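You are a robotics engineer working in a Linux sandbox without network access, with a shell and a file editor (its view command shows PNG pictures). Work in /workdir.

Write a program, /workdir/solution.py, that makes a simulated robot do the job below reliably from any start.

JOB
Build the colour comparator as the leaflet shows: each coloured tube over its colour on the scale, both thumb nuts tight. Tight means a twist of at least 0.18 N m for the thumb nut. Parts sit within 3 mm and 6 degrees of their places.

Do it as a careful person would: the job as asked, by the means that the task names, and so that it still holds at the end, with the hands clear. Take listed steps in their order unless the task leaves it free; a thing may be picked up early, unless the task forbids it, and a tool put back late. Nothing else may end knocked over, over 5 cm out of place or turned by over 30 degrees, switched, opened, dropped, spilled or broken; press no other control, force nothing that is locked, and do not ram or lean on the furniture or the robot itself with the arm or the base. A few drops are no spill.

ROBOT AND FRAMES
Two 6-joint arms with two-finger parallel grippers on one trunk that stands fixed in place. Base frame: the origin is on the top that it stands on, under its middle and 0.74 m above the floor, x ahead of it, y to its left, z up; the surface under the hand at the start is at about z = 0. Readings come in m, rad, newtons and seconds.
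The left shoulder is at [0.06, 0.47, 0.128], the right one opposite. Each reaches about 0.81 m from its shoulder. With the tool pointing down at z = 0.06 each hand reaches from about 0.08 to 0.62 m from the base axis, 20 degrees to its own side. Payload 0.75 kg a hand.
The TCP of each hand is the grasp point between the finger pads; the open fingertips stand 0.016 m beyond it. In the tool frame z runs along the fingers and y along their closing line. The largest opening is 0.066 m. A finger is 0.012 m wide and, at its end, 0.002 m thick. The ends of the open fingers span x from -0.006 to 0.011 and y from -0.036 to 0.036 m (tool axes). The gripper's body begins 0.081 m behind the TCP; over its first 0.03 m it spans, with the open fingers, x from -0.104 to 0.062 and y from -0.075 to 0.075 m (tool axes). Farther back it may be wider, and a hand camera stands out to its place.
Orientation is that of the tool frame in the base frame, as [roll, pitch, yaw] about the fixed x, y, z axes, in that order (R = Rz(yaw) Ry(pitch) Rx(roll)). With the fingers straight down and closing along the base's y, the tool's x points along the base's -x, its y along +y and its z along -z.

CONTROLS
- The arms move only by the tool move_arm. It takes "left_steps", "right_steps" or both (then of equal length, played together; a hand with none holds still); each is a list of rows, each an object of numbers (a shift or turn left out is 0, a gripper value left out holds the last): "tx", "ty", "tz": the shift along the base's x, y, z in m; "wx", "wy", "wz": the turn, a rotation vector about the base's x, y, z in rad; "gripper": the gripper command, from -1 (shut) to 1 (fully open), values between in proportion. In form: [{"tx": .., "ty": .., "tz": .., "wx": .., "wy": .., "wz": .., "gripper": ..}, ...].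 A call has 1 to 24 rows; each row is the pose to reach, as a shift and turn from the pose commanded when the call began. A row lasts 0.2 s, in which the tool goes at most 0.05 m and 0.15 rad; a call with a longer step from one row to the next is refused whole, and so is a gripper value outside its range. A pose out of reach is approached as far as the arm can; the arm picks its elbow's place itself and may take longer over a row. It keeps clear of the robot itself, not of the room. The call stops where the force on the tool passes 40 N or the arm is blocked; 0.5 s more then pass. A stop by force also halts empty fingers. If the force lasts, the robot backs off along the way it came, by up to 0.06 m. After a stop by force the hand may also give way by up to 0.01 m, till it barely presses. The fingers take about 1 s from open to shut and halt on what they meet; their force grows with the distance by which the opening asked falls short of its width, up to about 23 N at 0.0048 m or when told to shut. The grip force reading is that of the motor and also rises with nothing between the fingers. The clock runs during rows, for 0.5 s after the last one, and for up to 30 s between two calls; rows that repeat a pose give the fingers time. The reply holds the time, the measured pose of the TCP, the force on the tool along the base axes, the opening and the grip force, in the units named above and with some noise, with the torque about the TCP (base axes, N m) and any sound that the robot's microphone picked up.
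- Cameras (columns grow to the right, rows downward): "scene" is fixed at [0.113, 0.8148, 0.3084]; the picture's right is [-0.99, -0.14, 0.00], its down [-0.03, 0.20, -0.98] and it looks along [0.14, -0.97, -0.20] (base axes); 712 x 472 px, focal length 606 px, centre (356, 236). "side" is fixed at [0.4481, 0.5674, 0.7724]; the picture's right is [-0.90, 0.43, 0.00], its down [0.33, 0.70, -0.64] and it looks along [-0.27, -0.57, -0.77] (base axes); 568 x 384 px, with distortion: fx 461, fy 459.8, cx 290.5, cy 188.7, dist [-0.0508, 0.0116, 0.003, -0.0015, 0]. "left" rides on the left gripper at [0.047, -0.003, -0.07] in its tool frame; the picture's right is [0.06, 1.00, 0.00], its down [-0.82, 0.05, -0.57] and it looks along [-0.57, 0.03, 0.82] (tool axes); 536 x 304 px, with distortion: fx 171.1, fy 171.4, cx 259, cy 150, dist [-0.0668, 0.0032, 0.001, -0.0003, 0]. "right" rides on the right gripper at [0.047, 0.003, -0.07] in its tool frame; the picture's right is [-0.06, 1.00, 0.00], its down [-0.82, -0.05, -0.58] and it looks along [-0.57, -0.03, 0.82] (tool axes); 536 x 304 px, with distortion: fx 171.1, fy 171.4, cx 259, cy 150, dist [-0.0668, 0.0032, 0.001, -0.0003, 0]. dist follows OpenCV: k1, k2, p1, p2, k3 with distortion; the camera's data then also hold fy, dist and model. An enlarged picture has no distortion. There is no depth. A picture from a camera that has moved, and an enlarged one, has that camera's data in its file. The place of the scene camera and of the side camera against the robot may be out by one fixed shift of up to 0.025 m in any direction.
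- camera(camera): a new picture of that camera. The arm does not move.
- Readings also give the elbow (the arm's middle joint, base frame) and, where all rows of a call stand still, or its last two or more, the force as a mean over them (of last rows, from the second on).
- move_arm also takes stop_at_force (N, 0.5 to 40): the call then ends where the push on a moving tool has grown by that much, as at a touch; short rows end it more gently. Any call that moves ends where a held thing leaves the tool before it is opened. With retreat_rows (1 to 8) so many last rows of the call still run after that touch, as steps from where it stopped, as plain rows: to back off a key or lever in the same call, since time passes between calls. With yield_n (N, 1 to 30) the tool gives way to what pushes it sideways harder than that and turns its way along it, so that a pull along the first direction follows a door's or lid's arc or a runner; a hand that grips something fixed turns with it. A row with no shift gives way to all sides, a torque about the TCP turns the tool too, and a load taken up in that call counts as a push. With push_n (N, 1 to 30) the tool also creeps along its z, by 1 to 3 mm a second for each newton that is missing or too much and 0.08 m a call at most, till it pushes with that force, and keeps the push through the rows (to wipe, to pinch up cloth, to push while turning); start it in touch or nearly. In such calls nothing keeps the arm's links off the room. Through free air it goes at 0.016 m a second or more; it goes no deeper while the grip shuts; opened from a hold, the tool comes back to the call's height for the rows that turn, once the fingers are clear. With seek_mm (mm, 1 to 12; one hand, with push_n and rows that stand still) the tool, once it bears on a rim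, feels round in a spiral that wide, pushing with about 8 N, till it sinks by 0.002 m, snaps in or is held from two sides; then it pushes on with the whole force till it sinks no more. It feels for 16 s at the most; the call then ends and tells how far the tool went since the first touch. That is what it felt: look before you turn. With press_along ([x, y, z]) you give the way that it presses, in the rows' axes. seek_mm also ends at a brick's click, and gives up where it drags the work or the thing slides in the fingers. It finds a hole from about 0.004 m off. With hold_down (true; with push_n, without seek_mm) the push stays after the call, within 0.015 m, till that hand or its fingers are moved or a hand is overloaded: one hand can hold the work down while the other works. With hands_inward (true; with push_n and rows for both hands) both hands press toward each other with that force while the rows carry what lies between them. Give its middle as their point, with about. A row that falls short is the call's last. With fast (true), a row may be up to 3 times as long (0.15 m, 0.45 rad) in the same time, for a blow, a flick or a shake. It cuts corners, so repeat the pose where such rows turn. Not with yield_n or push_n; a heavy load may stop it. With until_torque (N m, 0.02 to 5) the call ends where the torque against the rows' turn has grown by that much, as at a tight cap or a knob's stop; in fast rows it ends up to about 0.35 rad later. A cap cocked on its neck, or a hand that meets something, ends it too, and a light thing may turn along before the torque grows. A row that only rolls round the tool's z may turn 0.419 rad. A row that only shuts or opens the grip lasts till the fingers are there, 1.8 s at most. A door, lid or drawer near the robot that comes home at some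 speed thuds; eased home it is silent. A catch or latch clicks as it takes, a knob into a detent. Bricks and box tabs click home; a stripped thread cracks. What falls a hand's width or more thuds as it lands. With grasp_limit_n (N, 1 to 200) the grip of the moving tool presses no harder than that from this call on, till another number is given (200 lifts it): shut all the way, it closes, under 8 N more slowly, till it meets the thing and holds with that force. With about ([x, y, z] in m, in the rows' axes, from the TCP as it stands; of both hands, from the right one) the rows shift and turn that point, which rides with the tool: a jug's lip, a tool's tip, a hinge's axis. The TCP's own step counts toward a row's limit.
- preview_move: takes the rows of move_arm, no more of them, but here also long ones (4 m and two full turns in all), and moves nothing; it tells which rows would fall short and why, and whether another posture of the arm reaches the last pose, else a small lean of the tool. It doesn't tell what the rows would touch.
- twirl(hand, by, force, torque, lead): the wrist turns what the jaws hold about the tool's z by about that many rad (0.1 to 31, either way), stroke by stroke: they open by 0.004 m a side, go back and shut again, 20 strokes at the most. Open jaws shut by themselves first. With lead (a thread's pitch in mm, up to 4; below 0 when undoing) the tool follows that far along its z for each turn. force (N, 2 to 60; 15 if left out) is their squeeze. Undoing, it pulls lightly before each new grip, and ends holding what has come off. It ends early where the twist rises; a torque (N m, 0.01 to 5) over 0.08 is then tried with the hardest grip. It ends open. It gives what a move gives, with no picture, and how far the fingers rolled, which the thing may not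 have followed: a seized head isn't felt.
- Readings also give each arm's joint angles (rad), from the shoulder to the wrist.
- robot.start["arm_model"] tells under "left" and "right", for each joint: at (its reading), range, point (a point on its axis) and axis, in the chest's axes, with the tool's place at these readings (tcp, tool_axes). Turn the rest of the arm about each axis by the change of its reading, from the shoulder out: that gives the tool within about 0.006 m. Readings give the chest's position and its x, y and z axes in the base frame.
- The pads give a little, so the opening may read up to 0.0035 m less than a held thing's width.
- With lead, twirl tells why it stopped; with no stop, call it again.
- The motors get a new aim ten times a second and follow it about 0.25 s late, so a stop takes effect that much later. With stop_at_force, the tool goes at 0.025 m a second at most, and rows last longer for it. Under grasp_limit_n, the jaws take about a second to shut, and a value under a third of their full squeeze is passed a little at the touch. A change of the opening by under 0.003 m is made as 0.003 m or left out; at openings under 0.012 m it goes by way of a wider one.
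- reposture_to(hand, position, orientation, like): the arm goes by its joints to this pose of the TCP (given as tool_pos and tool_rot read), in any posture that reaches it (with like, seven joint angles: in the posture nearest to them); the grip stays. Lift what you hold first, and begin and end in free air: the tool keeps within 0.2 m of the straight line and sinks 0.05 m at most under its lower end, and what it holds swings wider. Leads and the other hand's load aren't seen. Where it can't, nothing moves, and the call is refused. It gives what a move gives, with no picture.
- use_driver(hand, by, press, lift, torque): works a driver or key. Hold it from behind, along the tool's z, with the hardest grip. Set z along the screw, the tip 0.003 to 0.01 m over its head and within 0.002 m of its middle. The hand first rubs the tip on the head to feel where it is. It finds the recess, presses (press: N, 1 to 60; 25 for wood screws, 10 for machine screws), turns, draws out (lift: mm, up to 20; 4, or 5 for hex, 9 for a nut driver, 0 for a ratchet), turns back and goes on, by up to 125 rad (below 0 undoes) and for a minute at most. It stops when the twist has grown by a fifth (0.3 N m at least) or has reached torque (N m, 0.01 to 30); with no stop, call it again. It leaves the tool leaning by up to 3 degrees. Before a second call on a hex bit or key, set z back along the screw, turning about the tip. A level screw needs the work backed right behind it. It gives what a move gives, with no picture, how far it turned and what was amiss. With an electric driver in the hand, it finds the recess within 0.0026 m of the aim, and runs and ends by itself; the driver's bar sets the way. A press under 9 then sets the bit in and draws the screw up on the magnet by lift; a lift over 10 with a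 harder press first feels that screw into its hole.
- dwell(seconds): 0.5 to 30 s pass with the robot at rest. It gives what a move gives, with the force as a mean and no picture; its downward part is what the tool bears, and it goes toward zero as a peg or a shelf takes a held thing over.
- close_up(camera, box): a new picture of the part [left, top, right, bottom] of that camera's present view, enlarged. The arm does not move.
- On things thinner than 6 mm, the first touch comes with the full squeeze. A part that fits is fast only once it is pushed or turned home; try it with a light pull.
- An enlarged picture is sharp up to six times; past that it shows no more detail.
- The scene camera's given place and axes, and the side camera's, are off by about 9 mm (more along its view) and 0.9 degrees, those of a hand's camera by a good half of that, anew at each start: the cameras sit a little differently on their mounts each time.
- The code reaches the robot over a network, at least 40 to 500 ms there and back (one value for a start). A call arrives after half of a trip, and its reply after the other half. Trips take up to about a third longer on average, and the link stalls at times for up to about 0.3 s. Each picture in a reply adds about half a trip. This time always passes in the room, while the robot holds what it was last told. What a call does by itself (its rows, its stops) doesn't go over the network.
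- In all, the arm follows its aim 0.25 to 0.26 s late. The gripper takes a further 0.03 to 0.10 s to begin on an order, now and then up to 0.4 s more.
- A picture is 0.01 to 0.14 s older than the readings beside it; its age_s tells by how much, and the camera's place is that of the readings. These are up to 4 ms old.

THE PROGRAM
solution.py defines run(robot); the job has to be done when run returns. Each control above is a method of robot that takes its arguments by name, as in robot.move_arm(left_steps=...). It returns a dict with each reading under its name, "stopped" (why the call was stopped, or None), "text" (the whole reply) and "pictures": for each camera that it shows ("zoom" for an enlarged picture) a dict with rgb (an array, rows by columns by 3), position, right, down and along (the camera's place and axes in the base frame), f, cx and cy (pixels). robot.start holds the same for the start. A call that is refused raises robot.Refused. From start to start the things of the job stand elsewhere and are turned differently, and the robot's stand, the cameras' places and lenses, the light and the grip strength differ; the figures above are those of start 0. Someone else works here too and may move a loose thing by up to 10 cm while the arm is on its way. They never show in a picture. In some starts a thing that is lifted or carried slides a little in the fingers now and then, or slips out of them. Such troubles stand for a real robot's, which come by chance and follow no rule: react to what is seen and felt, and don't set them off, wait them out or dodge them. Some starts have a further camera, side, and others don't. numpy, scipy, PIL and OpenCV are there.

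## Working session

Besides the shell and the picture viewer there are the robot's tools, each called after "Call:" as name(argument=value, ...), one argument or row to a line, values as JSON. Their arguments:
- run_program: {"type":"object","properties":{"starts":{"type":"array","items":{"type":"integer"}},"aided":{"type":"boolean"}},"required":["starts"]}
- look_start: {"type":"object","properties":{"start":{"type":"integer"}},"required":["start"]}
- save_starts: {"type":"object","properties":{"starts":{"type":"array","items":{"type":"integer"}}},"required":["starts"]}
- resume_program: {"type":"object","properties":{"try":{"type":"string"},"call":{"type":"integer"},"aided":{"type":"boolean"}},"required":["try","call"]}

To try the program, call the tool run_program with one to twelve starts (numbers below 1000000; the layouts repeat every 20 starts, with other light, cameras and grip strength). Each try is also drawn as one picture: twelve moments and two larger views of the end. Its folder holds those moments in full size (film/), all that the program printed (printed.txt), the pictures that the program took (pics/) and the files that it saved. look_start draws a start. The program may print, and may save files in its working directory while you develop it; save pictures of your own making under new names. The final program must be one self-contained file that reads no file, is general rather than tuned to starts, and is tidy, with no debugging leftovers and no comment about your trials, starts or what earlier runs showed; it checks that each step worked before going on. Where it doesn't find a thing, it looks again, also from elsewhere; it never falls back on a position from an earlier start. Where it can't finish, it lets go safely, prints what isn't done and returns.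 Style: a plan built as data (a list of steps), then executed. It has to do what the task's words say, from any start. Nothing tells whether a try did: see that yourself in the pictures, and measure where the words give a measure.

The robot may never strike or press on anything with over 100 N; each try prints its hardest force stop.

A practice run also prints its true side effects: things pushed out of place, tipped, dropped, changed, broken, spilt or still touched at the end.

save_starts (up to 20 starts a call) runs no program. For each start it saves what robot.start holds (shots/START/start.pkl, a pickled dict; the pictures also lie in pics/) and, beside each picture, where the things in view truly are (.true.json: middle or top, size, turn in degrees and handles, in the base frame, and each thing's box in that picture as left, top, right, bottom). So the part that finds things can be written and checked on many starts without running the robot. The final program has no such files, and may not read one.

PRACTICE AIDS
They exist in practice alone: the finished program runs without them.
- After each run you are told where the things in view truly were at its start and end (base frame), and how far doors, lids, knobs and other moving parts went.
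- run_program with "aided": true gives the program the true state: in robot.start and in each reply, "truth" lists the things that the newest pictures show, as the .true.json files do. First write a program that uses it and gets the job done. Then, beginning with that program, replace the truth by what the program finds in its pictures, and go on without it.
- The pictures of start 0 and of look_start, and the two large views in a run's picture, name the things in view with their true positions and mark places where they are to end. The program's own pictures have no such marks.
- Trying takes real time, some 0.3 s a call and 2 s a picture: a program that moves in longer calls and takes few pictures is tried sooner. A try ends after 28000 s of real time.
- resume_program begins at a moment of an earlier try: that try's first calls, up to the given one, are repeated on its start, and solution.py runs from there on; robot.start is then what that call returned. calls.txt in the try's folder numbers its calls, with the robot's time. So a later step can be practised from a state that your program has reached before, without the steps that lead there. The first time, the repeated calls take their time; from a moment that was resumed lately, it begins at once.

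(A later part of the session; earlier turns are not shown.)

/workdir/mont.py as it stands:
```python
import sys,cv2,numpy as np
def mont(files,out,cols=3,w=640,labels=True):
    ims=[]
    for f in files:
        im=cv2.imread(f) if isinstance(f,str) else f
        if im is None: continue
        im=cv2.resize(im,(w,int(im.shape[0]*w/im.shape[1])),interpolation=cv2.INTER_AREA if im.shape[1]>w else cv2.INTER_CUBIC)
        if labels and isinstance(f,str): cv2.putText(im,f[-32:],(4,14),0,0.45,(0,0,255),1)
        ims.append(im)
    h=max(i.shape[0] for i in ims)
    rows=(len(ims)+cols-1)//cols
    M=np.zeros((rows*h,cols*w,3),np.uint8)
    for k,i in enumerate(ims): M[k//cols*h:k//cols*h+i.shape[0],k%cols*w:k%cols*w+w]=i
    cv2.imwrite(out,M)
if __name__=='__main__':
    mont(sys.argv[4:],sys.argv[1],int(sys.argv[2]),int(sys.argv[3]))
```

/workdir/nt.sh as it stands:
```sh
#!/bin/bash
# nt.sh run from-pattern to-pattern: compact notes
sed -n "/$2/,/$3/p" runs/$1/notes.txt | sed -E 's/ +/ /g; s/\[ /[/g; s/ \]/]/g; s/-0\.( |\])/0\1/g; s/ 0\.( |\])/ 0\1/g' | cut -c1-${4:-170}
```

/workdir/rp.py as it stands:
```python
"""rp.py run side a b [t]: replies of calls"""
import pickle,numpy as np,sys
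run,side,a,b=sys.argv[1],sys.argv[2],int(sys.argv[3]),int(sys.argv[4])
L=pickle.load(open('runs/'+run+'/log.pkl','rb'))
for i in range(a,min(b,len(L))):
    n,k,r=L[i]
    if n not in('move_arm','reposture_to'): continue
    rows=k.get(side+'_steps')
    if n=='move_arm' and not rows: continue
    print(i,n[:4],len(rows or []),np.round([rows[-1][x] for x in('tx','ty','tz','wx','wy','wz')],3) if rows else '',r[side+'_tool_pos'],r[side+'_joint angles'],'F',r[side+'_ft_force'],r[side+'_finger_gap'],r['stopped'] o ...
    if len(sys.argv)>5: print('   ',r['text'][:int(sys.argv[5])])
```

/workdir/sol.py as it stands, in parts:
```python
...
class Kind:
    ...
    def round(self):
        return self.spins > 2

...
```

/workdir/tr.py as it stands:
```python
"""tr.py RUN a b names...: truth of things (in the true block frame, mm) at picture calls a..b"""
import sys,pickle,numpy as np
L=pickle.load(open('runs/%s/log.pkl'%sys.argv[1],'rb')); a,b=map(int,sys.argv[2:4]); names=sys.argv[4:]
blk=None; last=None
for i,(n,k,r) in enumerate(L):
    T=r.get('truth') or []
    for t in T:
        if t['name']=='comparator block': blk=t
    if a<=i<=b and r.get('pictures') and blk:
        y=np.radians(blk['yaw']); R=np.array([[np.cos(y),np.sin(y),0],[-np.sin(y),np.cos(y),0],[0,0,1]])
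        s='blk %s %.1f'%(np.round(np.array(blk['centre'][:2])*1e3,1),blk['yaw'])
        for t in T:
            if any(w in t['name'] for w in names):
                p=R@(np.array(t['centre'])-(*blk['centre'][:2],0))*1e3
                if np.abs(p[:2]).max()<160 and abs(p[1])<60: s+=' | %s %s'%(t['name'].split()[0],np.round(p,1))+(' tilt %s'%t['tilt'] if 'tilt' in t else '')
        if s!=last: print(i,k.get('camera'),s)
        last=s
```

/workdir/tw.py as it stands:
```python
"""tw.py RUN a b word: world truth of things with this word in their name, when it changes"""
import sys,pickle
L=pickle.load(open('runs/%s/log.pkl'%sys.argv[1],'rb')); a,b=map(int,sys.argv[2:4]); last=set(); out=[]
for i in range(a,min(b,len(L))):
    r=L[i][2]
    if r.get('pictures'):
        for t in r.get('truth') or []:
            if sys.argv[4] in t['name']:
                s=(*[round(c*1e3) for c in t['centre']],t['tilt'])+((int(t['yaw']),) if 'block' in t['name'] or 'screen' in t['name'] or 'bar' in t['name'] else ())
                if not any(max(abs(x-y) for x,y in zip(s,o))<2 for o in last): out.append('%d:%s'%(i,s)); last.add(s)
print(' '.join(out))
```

```bash
cd /workdir && export OMP_NUM_THREADS=1 && cat t7.py | head -20; python3 t7.py runs/023_start52 7 9 10; python3 t7.py runs/023_start55 3 5; python3 t7.py runs/023_start53 82; python3 tr.py 023_start70 226 300 red | awk '{$2="";print}' | uniq -f1 | head; python3 tr.py 023_start55 915 945 long | awk '{$2="";print}' | uniq -f1; ./nt.sh 023_start55 '^.92[0-9]' 'TROUBLE' 120 | sed -E 's/ d\[[^]]*\]//g' | tail -16; grep -B3 -A3 'out of reach' runs/023_start70/notes.txt | cut -c1-200
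```

```text
import sys
from sol import *
DEV['draw']=False; DEV['dir']='v'
run=sys.argv[1]; F=old_fits(run)
for n in map(int,sys.argv[2:]):
    rec=[r for r in F if r['n']==n][0]
    ef=old_fit(run,rec)
    print(n,'prior sd',np.sqrt(np.diag(rec['spread']))/np.tile(spread_of(1,1),len(rec['frames'])),rec['ag'].ravel())
    ef.spread=np.diag(np.tile(spread_of(3,1),len(rec['frames']))**2)
    seen,info,pull,ag=_solve(ef,20,np.random.default_rng(0)) if False else ef.solve(20,np.random.default_rng(0))
    for f,T,a in zip(ef.frames,seen,ag): print('  ',f.name,a,mmdeg(inv(ef.places[f])@T))
7 prior sd [17.34 12.6   8.04  1.58  2.49  3.46] [   0.35    0.12 1300.  ]
   comparator block [   0.37    0.16 1300.  ] [ 0.57  0.08  0.33 -0.02  0.54 -0.08]
9 prior sd [18.23 14.42  8.09  1.74  2.4   3.45] [   0.48    0.18 1400.  ]
   comparator block [   0.49    0.22 1402.  ] [-7.97 -0.01  0.4  -0.35 -1.45  0.03]
10 prior sd [18.23 14.42  8.09  1.74  2.4   3.45] [   0.45    0.17 1392.  ]
   comparator block [   0.46    0.26 1396.  ] [-6.05 -0.19  1.54  0.13 -0.79 -0.17]
3 prior sd [16.77 13.22 11.58  1.68  2.54  3.45] [   0.52    0.26 1395.  ]
   comparator block [   0.91    0.78 1391.  ] [ 0.21  1.71 -0.26 -1.09 -0.17 -1.47]
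5 prior sd [17.16 12.68 11.43  1.56  2.6   3.45] [   0.6     0.19 1400.  ]
   comparator block [   0.59    0.2  1400.  ] [ 0.1  -0.   -0.11  0.01 -0.15 -0.  ]
82 prior sd [1.09 1.14 1.12 0.2  0.18 0.21] [  0.26   0.15 348.  ]
   comparator block [  0.39   0.24 341.  ] [-2.38 -7.11  1.5  -0.4  -1.14  1.03]
227  blk [218. 58.] 132.0 | red [-107.5 -2.8 83. ] tilt 0
236  blk [218. 58.] 132.0 | red [-108.2 -2.1 57. ] tilt 0
293  blk [218. 58.] 132.0 | red [-108.9 -2.9 105. ] tilt 0
915  blk [227. 18.] 132.0 | long [ 68.1 -2.1 107. ] tilt 0
923  blk [227. 18.] 132.0 | long [68.8 -1.4 81. ] tilt 0
[925] fit 250 0.2s comparator block 0.97/0.86/146 | long cell 0.56/0.44/200 d[1.2 -0.1 -0.2 
[925] fit 251 0.0s comparator block 0.97/0.86/146
[925] fit 252 0.5s comparator block 0.98/0.92/147 | long cell 0.53/0.38/205
[925] not seated [-0.26 1.03 3.91 1.61 2.13 0.01]
[932] fit 253 0.3s comparator block 0.71/0.67/435 | long cell 0.35/0.17/204 d[1.3 -1.6 0.7 0.6 -2
[932] fit 254 0.2s comparator block 0.72/0.67/445
[932] fit 255 0.5s comparator block 0.71/0.68/435 | long cell 0.64/0.44/200
[932] not seated [0.68 1.24 3.33 4.85 -1.55 -0.1]
[938] fit 256 0.2s comparator block 0.67/0.54/307 | long cell 0.39/0.31/200 d[-1.7 -0.9 1.3 -
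[938] fit 257 0.1s comparator block 0.68/0.54/312
[938] fit 258 0.5s comparator block 0.67/0.56/309 | long cell 0.44/0.34/199 d[-0.5 0 1.9 0.1 1.
[938] fit 259 0.3s comparator block 0.70/0.54/312
[938] not seated [0.74 1.34 3.24 4.84 -1.5 -0.1]
[938] TROUBLE the long cell is not seen where it should be
[823] == thumb_nut right strain 4.3 tilt 45 at [-4.24  0.   21.18]
[827] , approached as far as the arm can: row 18 (row 18: the arm would meet the robot's body; short by 0.01 m and 0.0 rad)
right joints allow a turn about 
[828] TROUBLE the right arm did not get through: out of reach
[830] == thumb_nut right strain 4.3 tilt 45 at [-4.24  0.   21.18]
[837] fit 249 0.0s thumb nut 0.91/0.91/166 d[-0.3  0.4 -0.2 -0.   0.1  0. ]
[840] fit 250 0.0s thumb nut 0.90/0.91/166 d[-0.2  0.   0.3  0.  -0.1  0. ]
```

```bash
cd /workdir && python3 mont.py v/a.png 2 1000 runs/023_start52/fit009.jpg runs/023_start55/fit005.jpg runs/023_start53/fit082.jpg runs/023_start70/fit075.jpg && python3 -c "
import cv2; print(cv2.imread('/workdir/v/a.png').shape)"
```

```text
(1134, 2000, 3)
```

View /workdir/v/a.png

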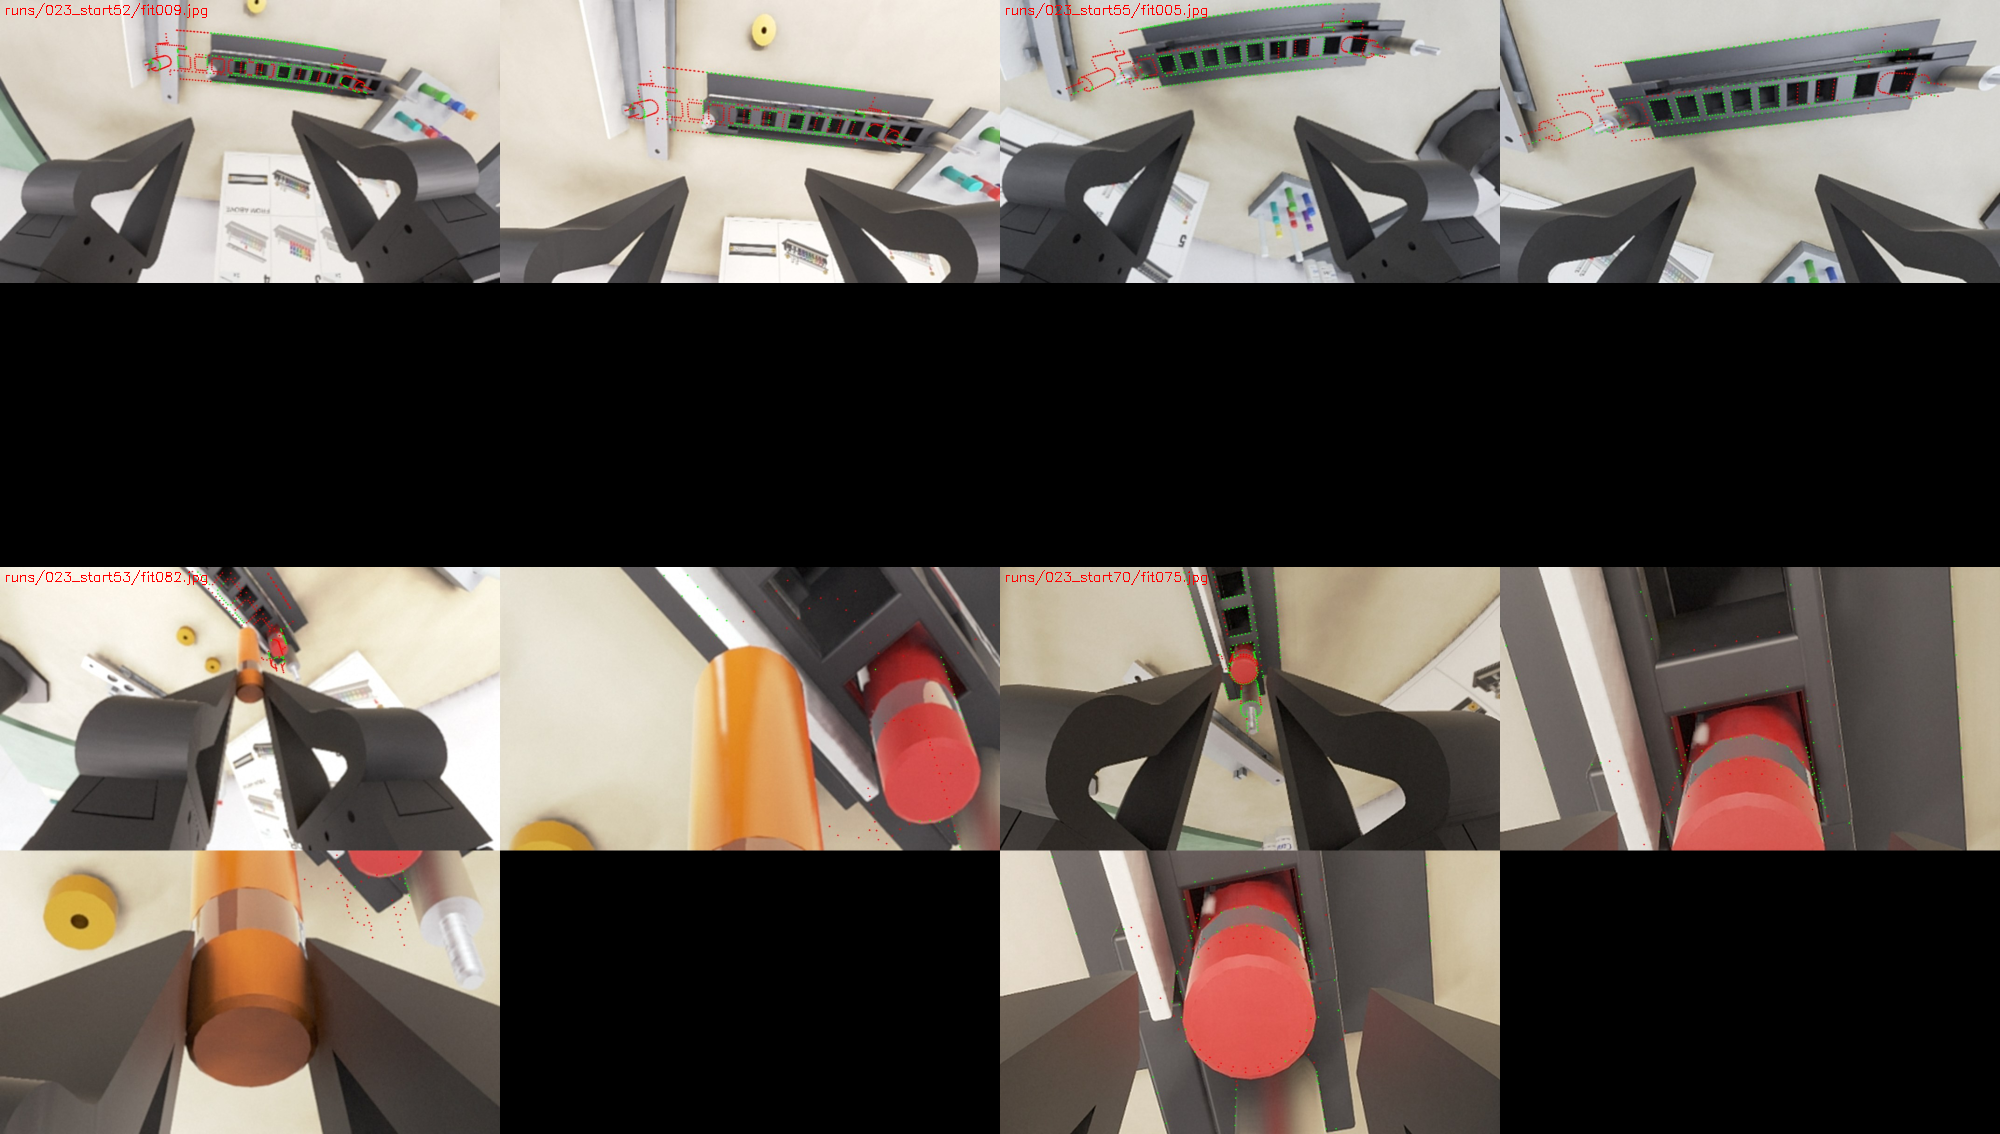

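```bash
cd /workdir && export OMP_NUM_THREADS=1 && ./nt.sh 023_start53 'STEP calibrate the left' 'STEP calibrate the right' 120 | grep fit; ./nt.sh 023_start53 'STEP put the orange' 'own view' 150 | grep -v 'no way'; ./nt.sh 023_start53 'TROUBLE the comp' 'seated' 130 | head -9; python3 tw.py 023_start53 240 300 orange; python3 tw.py 023_start53 240 300 comparator;  python3 rp.py 023_start53 left 266 271 0 | grep -E '^2'; python3 - <<'EOF'
import re,glob,collections,numpy as np
D=collections.defaultdict(list)
for f in glob.glob('/workdir/runs/02[13]*/notes.txt'):
    for l in open(f):
        if '] fit ' in l:
            for n,a,b,c in re.findall(r'(?:s |\| )([a-z ]+) ([\d.]+)/(-?[\d.]+)/(\d+)',l):
                if int(c)>=8: D['tube' if n.endswith(' tube') else n].append((float(a),float(b)))
for n,v in D.items():
    v=np.array(v); print('%-17s'%n,len(v),np.percentile(v[:,0],(1,3,10,25,50)).round(2),np.percentile(v[:,1],(1,3,10,25,50)).round(2))
EOF
```

```text
[43] fit 6 0.5s comparator block 0.33/0.28/599 d[-2.5 -15.3 -29. -5.3 2.7 -2.9] | finger 0.97/0.96/33 d[0 0 -0.1 0 0.2 0
[43] fit 7 0.0s finger 0.97/0.96/33 d[0 0 -0.2 0.1 0.1 0] | finger 1.00/1.00/33 d[0 0 -0.1 0.1 0 0.]
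[47] fit 8 0.5s comparator block 0.60/0.25/688 d[8.6 -22.4 -15.6 -4.9 3.1 -6.1] | finger 1.00/1.00/33 d[0.1 0.1 0 0.1 -0
[47] fit 9 0.0s finger 1.00/1.00/33 d[0.1 0.1 0 0 0. 0] | finger 1.00/1.00/33 d[0 0.1 0 0. 0 0.]
[51] fit 10 0.5s comparator block 0.53/0.30/625 d[0.3 -16.7 -6. -3.9 3.1 -4.2] | finger 0.88/0.90/33 d[0.1 0 -0.1 0.1 0 
[51] fit 11 0.0s finger 0.88/0.90/33 d[0.1 0 -0.1 0 0. 0] | finger 1.00/1.00/33 d[0 0 0 0 0. 0]
[55] fit 12 0.5s comparator block 0.75/0.60/733 d[-22.3 -5. 15.4 -2.9 5.3 -3.9] | finger 1.00/1.00/33 d[0 0 0 0 -0.1 0] 
[58] fit 13 0.5s comparator block 0.68/0.60/565 d[0.3 3.4 -3.8 -0.2 -0.9 -0.4] | finger 1.00/1.00/33 d[0. 0 0. 0 0.1 0] 
[61] fit 14 0.4s comparator block 0.66/0.57/619 d[1. -2.2 -2.8 -0.7 0.1 -0.2] | finger 1.00/1.00/33 d[0 0 0 0. 0.1 0] | 
[64] fit 15 0.3s comparator block 0.75/0.63/472 d[-1.3 0.1 0.7 -0.3 0.3 -0.2] | finger 0.61/0.57/33 d[0. 0 0 0 0.1 0] | 
[64] fit 16 0.0s comparator block 0.75/0.62/472 d[-1.3 0.1 0.7 -0.3 0.3 -0.2] | finger 0.97/0.95/33 d[0. 0 0 0 0.1 0]
[252] STEP put the orange tube over its colour
[252] == orange_tube left strain 2.3 tilt 15 at [-0.14 0 71.78]
[258] fit 79 0.0s tube rack 0.85/0.78/242 d[0.3 -0.3 -0.1 -0.2 -0.1 -0.1] | orange tube 0.77/0.65/248 d[-0.3 0.4 0 0.3 0.1 -0.1]
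[262] fit 80 0.1s tube rack 0.83/0.77/216 d[-0.1 -0.3 0.4 -0.1 0.1 0] | orange tube 0.76/0.73/234 d[0.1 0.2 0.4 0 0 0]
[263] grasp err [-0.4 0.22 0.63 -0.04 -0.03 -0.09]
[268] fit 81 0.0s orange tube 0.93/0.92/208 d[0.2 0 -1.3 -0.1 -0.2 0]
[268] in hand [0. 0.09 -0.55 0.05 -0.12 -0.01] gap 14.4
[268] short 0 strain 2.2
[270] own view 0.44953177057844307
[273] TROUBLE the comparator block is not seen where it should be
[282] fit 84 0.1s comparator block 0.86/0.72/1194 d[0. -1.3 0.7 -0.2 0 -0.3] | screen 0.96/0.67/296 d[0.7 -1.3 0.3 -0.4 0.1 -0.2]
[282] confirm comparator block [0.91]
[282] fit 85 0.1s comparator block 0.86/0.72/1194 d[0. -1.3 0.7 -0.2 0 -0.3] | screen 0.96/0.67/296 d[0.7 -1.3 0.3 -0.4 0.1 -0.2]
[282] short 0 strain 4.5
[286] own view 0.449540293971071
[295] fit 86 0.1s comparator block 0.15/0.05/306 d[-0.1 1. 0.4 0.1 0 -0.2]
[295] fit 87 0.0s comparator block 0.76/0.63/306 d[0.2 0.2 0.5 0 0.1 -0.3]
[295] fit 88 0.0s orange tube 0.88/0.89/208 d[0.2 0.1 -0.2 0 -0.1 0]
241:(344, 212, 40, 0) 266:(345, 213, 73, 0) 271:(360, -49, 136, 0) 281:(279, 421, 232, 14) 290:(357, -53, 135, 0) 298:(373, -40, 91, 0)
241:(288, -38, 57, 0, 178)
270 move 14 [ 0.023 -0.254  0.062 -0.014 -0.014  0.034] [0.3772, -0.0398, 0.1707] [1.07, 0.899, 0.0, 0.349, -0.168, 1.672, 0.175] F [-6.7, 11.4, -3.3] 0.0144 
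finger            337 [0.78 0.88 0.94 1.   1.  ] [0.73 0.77 0.9  1.   1.  ]
comparator block  2357 [0.45 0.55 0.65 0.74 0.83] [0.21 0.33 0.49 0.59 0.7 ]
tube rack         364 [0.33 0.41 0.83 0.9  0.96] [0.22 0.28 0.73 0.85 0.92]
parts rest        114 [0.41 0.47 0.57 0.66 0.85] [0.24 0.26 0.31 0.52 0.76]
top bar           289 [0.71 0.78 0.84 0.91 0.95] [0.44 0.46 0.72 0.86 0.91]
screen            324 [0.   0.05 0.67 0.77 0.84] [0.02 0.02 0.28 0.6  0.73]
thumb nut         1054 [0.07 0.44 0.79 0.91 0.94] [0.03 0.37 0.79 0.86 0.91]
tube              873 [0.52 0.72 0.78 0.82 0.87] [0.38 0.61 0.68 0.75 0.83]
long cell         495 [0.32 0.46 0.56 0.63 0.7 ] [0.12 0.22 0.34 0.47 0.56]
```

```bash
cd /workdir && ls && wc -l src/* && cat build.py && cat src/a_geometry.py src/b_things.py
```

```text
ag.py
build.py
dev
e1.py
fakeall.sh
grid.py
js.py
lay.py
mont.py
nt.sh
ny.py
old
pic.py
pics
rp.py
runs
shots
sl.py
sol.py
solution.py
src
src_v020
start0
sub.py
t1.py
t2.py
t3.py
t4.py
t5.py
t6.py
t7.py
t8.py
tr.py
tw.py
v
  202 src/a_geometry.py
  161 src/b_things.py
  103 src/c_filter.py
  137 src/c_parts.py
  268 src/d_arm.py
  181 src/e_vision.py
  241 src/f_scene.py
  200 src/g_survey.py
  385 src/h_handling.py
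  175 src/i_job.py
 2053 total
"""build.py [dev files...]: concatenates src/*.py (and dev files) into solution.py and sol.py; with no argument the clean program"""
import sys,glob,re
parts=sorted(glob.glob('src/*.py'))
base=''.join(open(p).read() for p in parts)
open('sol.py','w').write(base+'\n\n'+open('dev/hooks.py').read())
if sys.argv[1:]:
    text=base+''.join('\n\n'+open('dev/%s.py'%n).read() for n in ['hooks']+sys.argv[1:])
else:
    text=''.join(l for l in base.splitlines(True) if not re.match(r'\s*note\(',l) and not l.rstrip().endswith('# dev'))
compile(text,'solution.py','exec')
open('solution.py','w').write(text)
"""Builds the colour comparator with two arms; PLAN, at the end of this file, lists the steps.

The hand cameras find the things by their edges. One filter keeps their poses together with the
errors of the arms' readings, so every grasp and insertion is aimed by what is seen, and checked.
"""

from contextlib import suppress
from dataclasses import dataclass, replace

import cv2
import numpy as np
from scipy.ndimage import distance_transform_edt
from scipy.optimize import linear_sum_assignment
from scipy.spatial import ConvexHull

MM = 1e-3
DEG = np.pi / 180


# ---------------------------------------------------------------- poses

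def pose(rotation=None, position=(0, 0, 0)):
    """Homogeneous transform(s) from rotation matrices and positions."""
    rotation = np.eye(3) if rotation is None else np.asarray(rotation)
    position = np.asarray(position, float)
    lead = np.broadcast_shapes(rotation.shape[:-2], position.shape[:-1])
    out = np.zeros(lead + (4, 4))
    out[..., :3, :3], out[..., :3, 3], out[..., 3, 3] = rotation, position, 1
    return out


def turn(axis, angle):
    """Rotation matrices about the coordinate axis 0, 1 or 2."""
    angle = np.asarray(angle, float)
    a, b = (axis + 1) % 3, (axis + 2) % 3
    out = np.zeros(angle.shape + (3, 3))
    out[..., axis, axis] = 1
    out[..., a, a] = out[..., b, b] = np.cos(angle)
    out[..., b, a], out[..., a, b] = np.sin(angle), -np.sin(angle)
    return out


def shift(x=0.0, y=0.0, z=0.0):
    return pose(position=np.stack(np.broadcast_arrays(x, y, z), -1))


def on_table(x, y, yaw):
    return pose(turn(2, yaw), (x, y, 0))


def inv(transform):
    back = np.swapaxes(transform[..., :3, :3], -1, -2)
    return pose(back, -(back @ transform[..., :3, 3:])[..., 0])


def apply(transform, points):
    points = np.asarray(points, float)
    if points.ndim == 1:
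        return transform[..., :3, :3] @ points + transform[..., :3, 3]
    return points @ np.swapaxes(transform[..., :3, :3], -1, -2) + transform[..., None, :3, 3]


def rotation_vector(rotation):
    sine = (rotation - rotation.T)[[2, 0, 1], [1, 2, 0]] / 2
    if np.trace(rotation) > 2.9:
        return sine * (1 + sine @ sine / 6)
    return cv2.Rodrigues(np.ascontiguousarray(rotation))[0].ravel()


def from_twist(twist):
    return pose(cv2.Rodrigues(np.array(twist[3:], float))[0], twist[:3])


def to_twist(transform):
    return np.r_[transform[:3, 3], rotation_vector(transform[:3, :3])]


def adjoint(transform):
    rotation = transform[:3, :3]
    out = np.zeros((6, 6))
    out[:3, :3] = out[3:, 3:] = rotation
    out[:3, 3:] = np.cross(transform[:3, 3], rotation.T).T
    return out


def wrap(angle):
    return (angle + np.pi) % (2 * np.pi) - np.pi


def heading(transform):
    return np.arctan2(transform[1, 0], transform[0, 0])


def lean(transform):
    """Angle between the z axis of a pose and the vertical."""
    return np.arccos(np.clip(transform[2, 2], -1, 1))


def pointing(yaw, tilt):
    """Tool rotation with the fingers swung by tilt from straight down toward the heading yaw."""
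    return turn(2, yaw) @ turn(1, np.pi - np.asarray(tilt, float))


def straight(start, end, spacing=4 * MM):
    """Poses along the straight way from start (left out) to end."""
    twist = to_twist(inv(start) @ end)
    count = int(max(np.linalg.norm(twist[:3]), 0.15 * np.linalg.norm(twist[3:])) / spacing) + 1
    return np.array([start @ from_twist(twist * (k + 1) / count) for k in range(count)])


def grid(*axes):
    return [values.ravel() for values in np.meshgrid(*axes, indexing="ij")]


# ---------------------------------------------------------------- shapes

class Shape:
    """A rigid thing, given in mm: edges that cameras see and convex solids that hide and obstruct."""

    def __init__(self):
        self.points, self.tangents = np.zeros((0, 3)), np.zeros((0, 3))
        self.drums, self.solids = [], []
        self.skin, self.corners = np.zeros((0, 3)), np.zeros((0, 3))
        self.low = self.high = self.centre = self.radius = None

    def _add_edge(self, points, tangents):
        self.points = np.vstack([self.points, points * MM])
        self.tangents = np.vstack([self.tangents, tangents])

    def line(self, start, end, count):
        start, way = np.array(start, float), np.subtract(end, start)
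        along = 0.05 + 0.9 * (np.arange(count) + 0.5) / count
        self._add_edge(start + along[:, None] * way, np.tile(way / np.linalg.norm(way), (count, 1)))

    def rectangle(self, xs, ys, z, counts):
        for y in ys:
            self.line((xs[0], y, z), (xs[1], y, z), counts[0])
        for x in xs:
            self.line((x, ys[0], z), (x, ys[1], z), counts[1])

    def ring(self, x, y, z, radius, count=24):
        angle = np.arange(count) * 2 * np.pi / count
        cos, sin = np.cos(angle), np.sin(angle)
        self._add_edge(np.c_[x + radius * cos, y + radius * sin, z + 0 * angle], np.c_[-sin, cos, 0 * angle])

    def drum(self, x, y, zs, radius, count):
        """The two outlines of an upright cylinder."""
        heights = zs[0] + (zs[1] - zs[0]) * (np.arange(count) + 0.5) / count
        self.drums.append((np.array([x, y]) * MM, radius * MM, heights * MM))

    def hull(self, corners, spacing=None):
        """Add a convex solid; with spacing, also skin points for when it moves among obstacles."""
        corners = np.array(corners, float) * MM
        hull = ConvexHull(corners)
        self.solids.append(np.unique(hull.equations.round(6), axis=0))
        self.corners = np.vstack([self.corners, corners])
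        self.low, self.high = self.corners.min(0), self.corners.max(0)
        self.centre, self.radius = (self.low + self.high) / 2, np.linalg.norm(self.high - self.low) / 2
        if spacing:
            skin = []
            for a, b, c in corners[hull.simplices]:
                parts = int(max(np.linalg.norm([a - b, b - c, c - a], axis=1)) / (0.5 * spacing * MM)) + 1
                u, v = (w / parts for w in grid(np.arange(parts + 1), np.arange(parts + 1)))
                skin.append((a + u[:, None] * (b - a) + v[:, None] * (c - a))[u + v <= 1.0001])
            skin = np.vstack([corners] + skin)
            first = np.unique(np.floor(skin / (spacing * MM)), axis=0, return_index=True)[1]
            self.skin = np.vstack([self.skin, corners, skin[first]])

    def box(self, xs, ys, zs, spacing=None):
        self.hull(np.transpose(grid(xs, ys, zs)), spacing)

    def post(self, x, y, zs, radius, spacing=None):
        angle, z = grid(np.arange(12) * np.pi / 6, zs)
        self.hull(np.c_[x + radius * np.cos(angle), y + radius * np.sin(angle), z], spacing)

    def edges(self, eye):
        """Edge points and their tangents as seen from eye."""
        points, tangents = [self.points], [self.tangents]
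        for centre, radius, heights in self.drums:
            way = eye[:2] - centre
            half = np.arccos(min(1, radius / (np.linalg.norm(way) + 1e-9)))
            for angle in np.arctan2(way[1], way[0]) + np.array([-half, half]):
                rim = centre + radius * np.array([np.cos(angle), np.sin(angle)])
                points.append(np.c_[np.tile(rim, (len(heights), 1)), heights])
                tangents.append(np.tile([0, 0, 1.0], (len(heights), 1)))
        return np.vstack(points), np.vstack(tangents)

    def hides(self, eye, points, grow):
        """Which points lie behind a solid, grown by so much, as seen from eye."""
        hidden = np.zeros(len(points), bool)
        for planes in self.solids:
            outside = points @ planes[:, :3].T + planes[:, 3] - grow
            rate = planes[:, :3] @ eye + planes[:, 3] - grow - outside
            rate[np.abs(rate) < 1e-12] = 1e-12
            crossing = -outside / rate
            enter = np.where(rate < 0, crossing, 0).max(1).clip(0)
            hidden |= enter < np.where(rate > 0, crossing, 1).min(1).clip(max=1)
        return hidden

    def distance(self, points):
        """A lower bound of each point's distance from the solids; negative inside."""
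        return np.min([(points @ planes[:, :3].T + planes[:, 3]).max(1) for planes in self.solids], 0)


# ---------------------------------------------------------------- the kit and the hands
# Origins lie under the middle of each thing. The block's x runs along its scale, its y toward the screen.

ROW_Y, FLOOR_Z, DECK_Z, POST_Z, STUD_Z, STUD_X = -2, 22, 56, 92, 114.5, 134
HUES = {"red": 355, "orange": 25, "yellow": 53, "green": 115, "teal": 180, "blue": 225, "purple": 275}
POCKET_X, CELL_X = (-108, -84, -60, -36, -12, 12, 36), (69, 99)
SCALE_Y, SCALE_Z = -14, 17
SLOT_Y, BAR_Z, THREAD_START = 12.5, 93.5, 6
RACK_HOLES = [(x, y) for y in (-60, 0, 60) for x in (-50, 0, 50)]
RACK_FLOOR_Z = 5
TUBE_LENGTH, CELL_LENGTH = 70, 118
SCREEN_HEIGHT, BAR_HEIGHT, NUT_HEIGHT, NUT_GRIP_Z = 50, 8, 15, 22
TIGHT = 0.18


def block_shape():
    shape = Shape()
    for z in (1.5, 6):
        shape.rectangle((-150, 150), (-38, 38), z, (50, 14))
    shape.box((-150, 150), (-38, 38), (0, 6))
    shape.box((-146, 146), (-14, 10), (0, DECK_Z))
    shape.box((-146, 146), (-14, 19), (0, FLOOR_Z))
    shape.line((-146, -14, DECK_Z), (146, -14, DECK_Z), 50)
    shape.line((-104, 10, DECK_Z), (104, 10, DECK_Z), 40)
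    for side in (-1, 1):
        outline = [(146, -14, 10), (146, 19, 12), (104, 19, 3), (104, 15, 6), (116, 15, 4), (116, 10, 0)]
        for (x0, y0, count), (x1, y1, _) in zip(outline, outline[1:]):
            shape.line((side * x0, y0, DECK_Z), (side * x1, y1, DECK_Z), count)
        shape.box((side * 104, side * 146), (15, 19), (0, DECK_Z))
        shape.box((side * 116, side * 146), (0, 19), (0, DECK_Z))
        for y in (-14, 19):
            shape.line((side * 146, y, 6), (side * 146, y, DECK_Z), 12)
        x = side * STUD_X
        for radius, zs, count in ((7, (DECK_Z, POST_Z), 12), (3, (POST_Z, STUD_Z - 1), 8)):
            shape.drum(x, ROW_Y, zs, radius, count)
        shape.post(x, ROW_Y, (0, POST_Z), 7)
        shape.post(x, ROW_Y, (0, STUD_Z), 3)
        shape.ring(x, ROW_Y, POST_Z, 7)
        shape.ring(x, ROW_Y, DECK_Z, 7)
    for x in POCKET_X + CELL_X:
        shape.rectangle((x - 8.8, x + 8.8), (ROW_Y - 8.8, ROW_Y + 8.8), DECK_Z, (6, 6))
    return shape


def rack_shape():
    shape = Shape()
    for z in (1.5, 27):
        shape.rectangle((-75, 75), (-82, 82), z, (30, 30))
    for x, y in zip(*grid((-75, 75), (-82, 82))):
        shape.line((x, y, 2), (x, y, 27), 6)
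    for x, y in RACK_HOLES:
        shape.ring(x, y, 27, 9, 16)
    shape.box((-75, 75), (-82, 82), (0, 27))
    return shape


def tube_shape(length):
    shape = Shape()
    for z, radius in ((2, 7.92), (length - 13.15, 7.92), (length - 1.15, 7.92), (length, 7.02)):
        shape.ring(0, 0, z, radius, 32)
    shape.drum(0, 0, (2, length - 1), 7.92, 20)
    shape.post(0, 0, (0, length - 0.8), 8.1, 7)
    return shape


def screen_shape():
    shape = Shape()
    for z in (0, SCREEN_HEIGHT):
        shape.rectangle((-115, 115), (-1.5, 1.5), z, (50, 2))
    for x, y in zip(*grid((-115, 115), (-1.5, 1.5))):
        shape.line((x, y, 0), (x, y, SCREEN_HEIGHT), 16)
    shape.box((-115, 115), (-1.5, 1.5), (0, SCREEN_HEIGHT), 10)
    return shape


def bar_shape():
    shape = Shape()
    for z in (0, BAR_HEIGHT):
        shape.rectangle((-147, 147), (-15, 15), z, (50, 12))
    for x, radius in ((-STUD_X, 3.6), (STUD_X, 3.6), (CELL_X[0], 9.2), (CELL_X[1], 9.2)):
        shape.ring(x, 0, BAR_HEIGHT, radius)
    shape.box((-147, 147), (-15, 15), (0, BAR_HEIGHT), 10)
    return shape


def rest_shape():
    """The plate under bar and screen, in the axes of the bar as it lies there."""
    shape = Shape()
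    shape.rectangle((-100, 100), (-20, 65), 4, (40, 16))
    shape.box((-100, 100), (-20, 65), (0, 4))
    for xs in ((-95, -85), (85, 95)):
        shape.box(xs, (-17, 17), (0, 14))
        shape.box(xs, (36, 60), (0, 20))
    return shape


def nut_shape():
    shape = Shape()
    for z in (5, NUT_HEIGHT):
        shape.ring(0, 0, z, 13, 40)
    shape.ring(0, 0, NUT_HEIGHT, 3.3, 12)
    shape.drum(0, 0, (5, NUT_HEIGHT), 13, 5)
    shape.post(0, 0, (5, NUT_HEIGHT), 13, 7)
    shape.post(0, 0, (0, 5), 8.5, 7)
    return shape


def finger_shape(side):
    """One finger in tool axes, with its pad at y = 0."""
    shape = Shape()
    tip_front, tip_back = (9.03, side * 0.24, 16.3), (-0.99, side * -0.05, 15.27)
    shape.line(tip_front, tip_back, 8)
    shape.line(tip_front, (16.34, side * 18.49, -22), 24)
    shape.line(tip_back, (-24.17, side * 6.49, -48), 36)
    sections = [(16, (-1, 9), (0, 2)), (-22, (-15, 17), (3, 18.5)), (-45, (-25, 29), (6, 25)), (-75, (-20, 24), (3, 26))]
    for lower, upper, spacing in zip(sections, sections[1:], (4, 9, 14)):
        shape.hull([(x, side * y, z) for z, xs, ys in (lower, upper) for x in xs for y in ys], spacing)
    return shape


def palm_shape():
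    """Rail, plate, hand camera, motor, large camera housing and wrist, in tool axes."""
    shape = Shape()
    for xs, half, zs in (((-20, 22), 75, (-100, -75)), ((-32, 34), 40, (-105, -97)), ((20, 64), 12, (-104, -76)),
                         ((-35, 16), 25, (-138, -95)), ((-112, -35), 25, (-145, -103)), ((-35, 35), 35, (-225, -138))):
        shape.box(xs, (-half, half), zs, 16)
    return shape


def link_shape(length, half):
    shape = Shape()
    shape.box((-half, half), (-half, half), (-half, length + 20), 30)
    return shape


def stand_shape(shoulders):
    """The feet of both arms and the pole between them, in the base frame."""
    shape = Shape()
    for x, y, z in np.array(shoulders) / MM:
        shape.post(x, y, (0, z + 70), 85)
        shape.post(x, y, (0, 25), 100)
    shape.post(0, 0, (0, 75), 52)
    shape.post(0, 0, (0, 105), 36)
    for lower, upper in (((0, 80), (-150, 550)), ((-150, 550), (-150, 800))):
        shape.hull([(x + dx, y, z) for x, z in (lower, upper) for dx in (-25, 25) for y in (-25, 25)])
    return shape


def leaflet_shape():
    shape = Shape()
    shape.hull([(x, y, z) for x in (-210, 210) for y, z in ((-97, 0), (97, 0), (56, 265), (97, 265))])
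    return shape


def boxes_shape(*boxes):
    shape = Shape()
    for box in boxes:
        shape.box(*box)
    return shape
```

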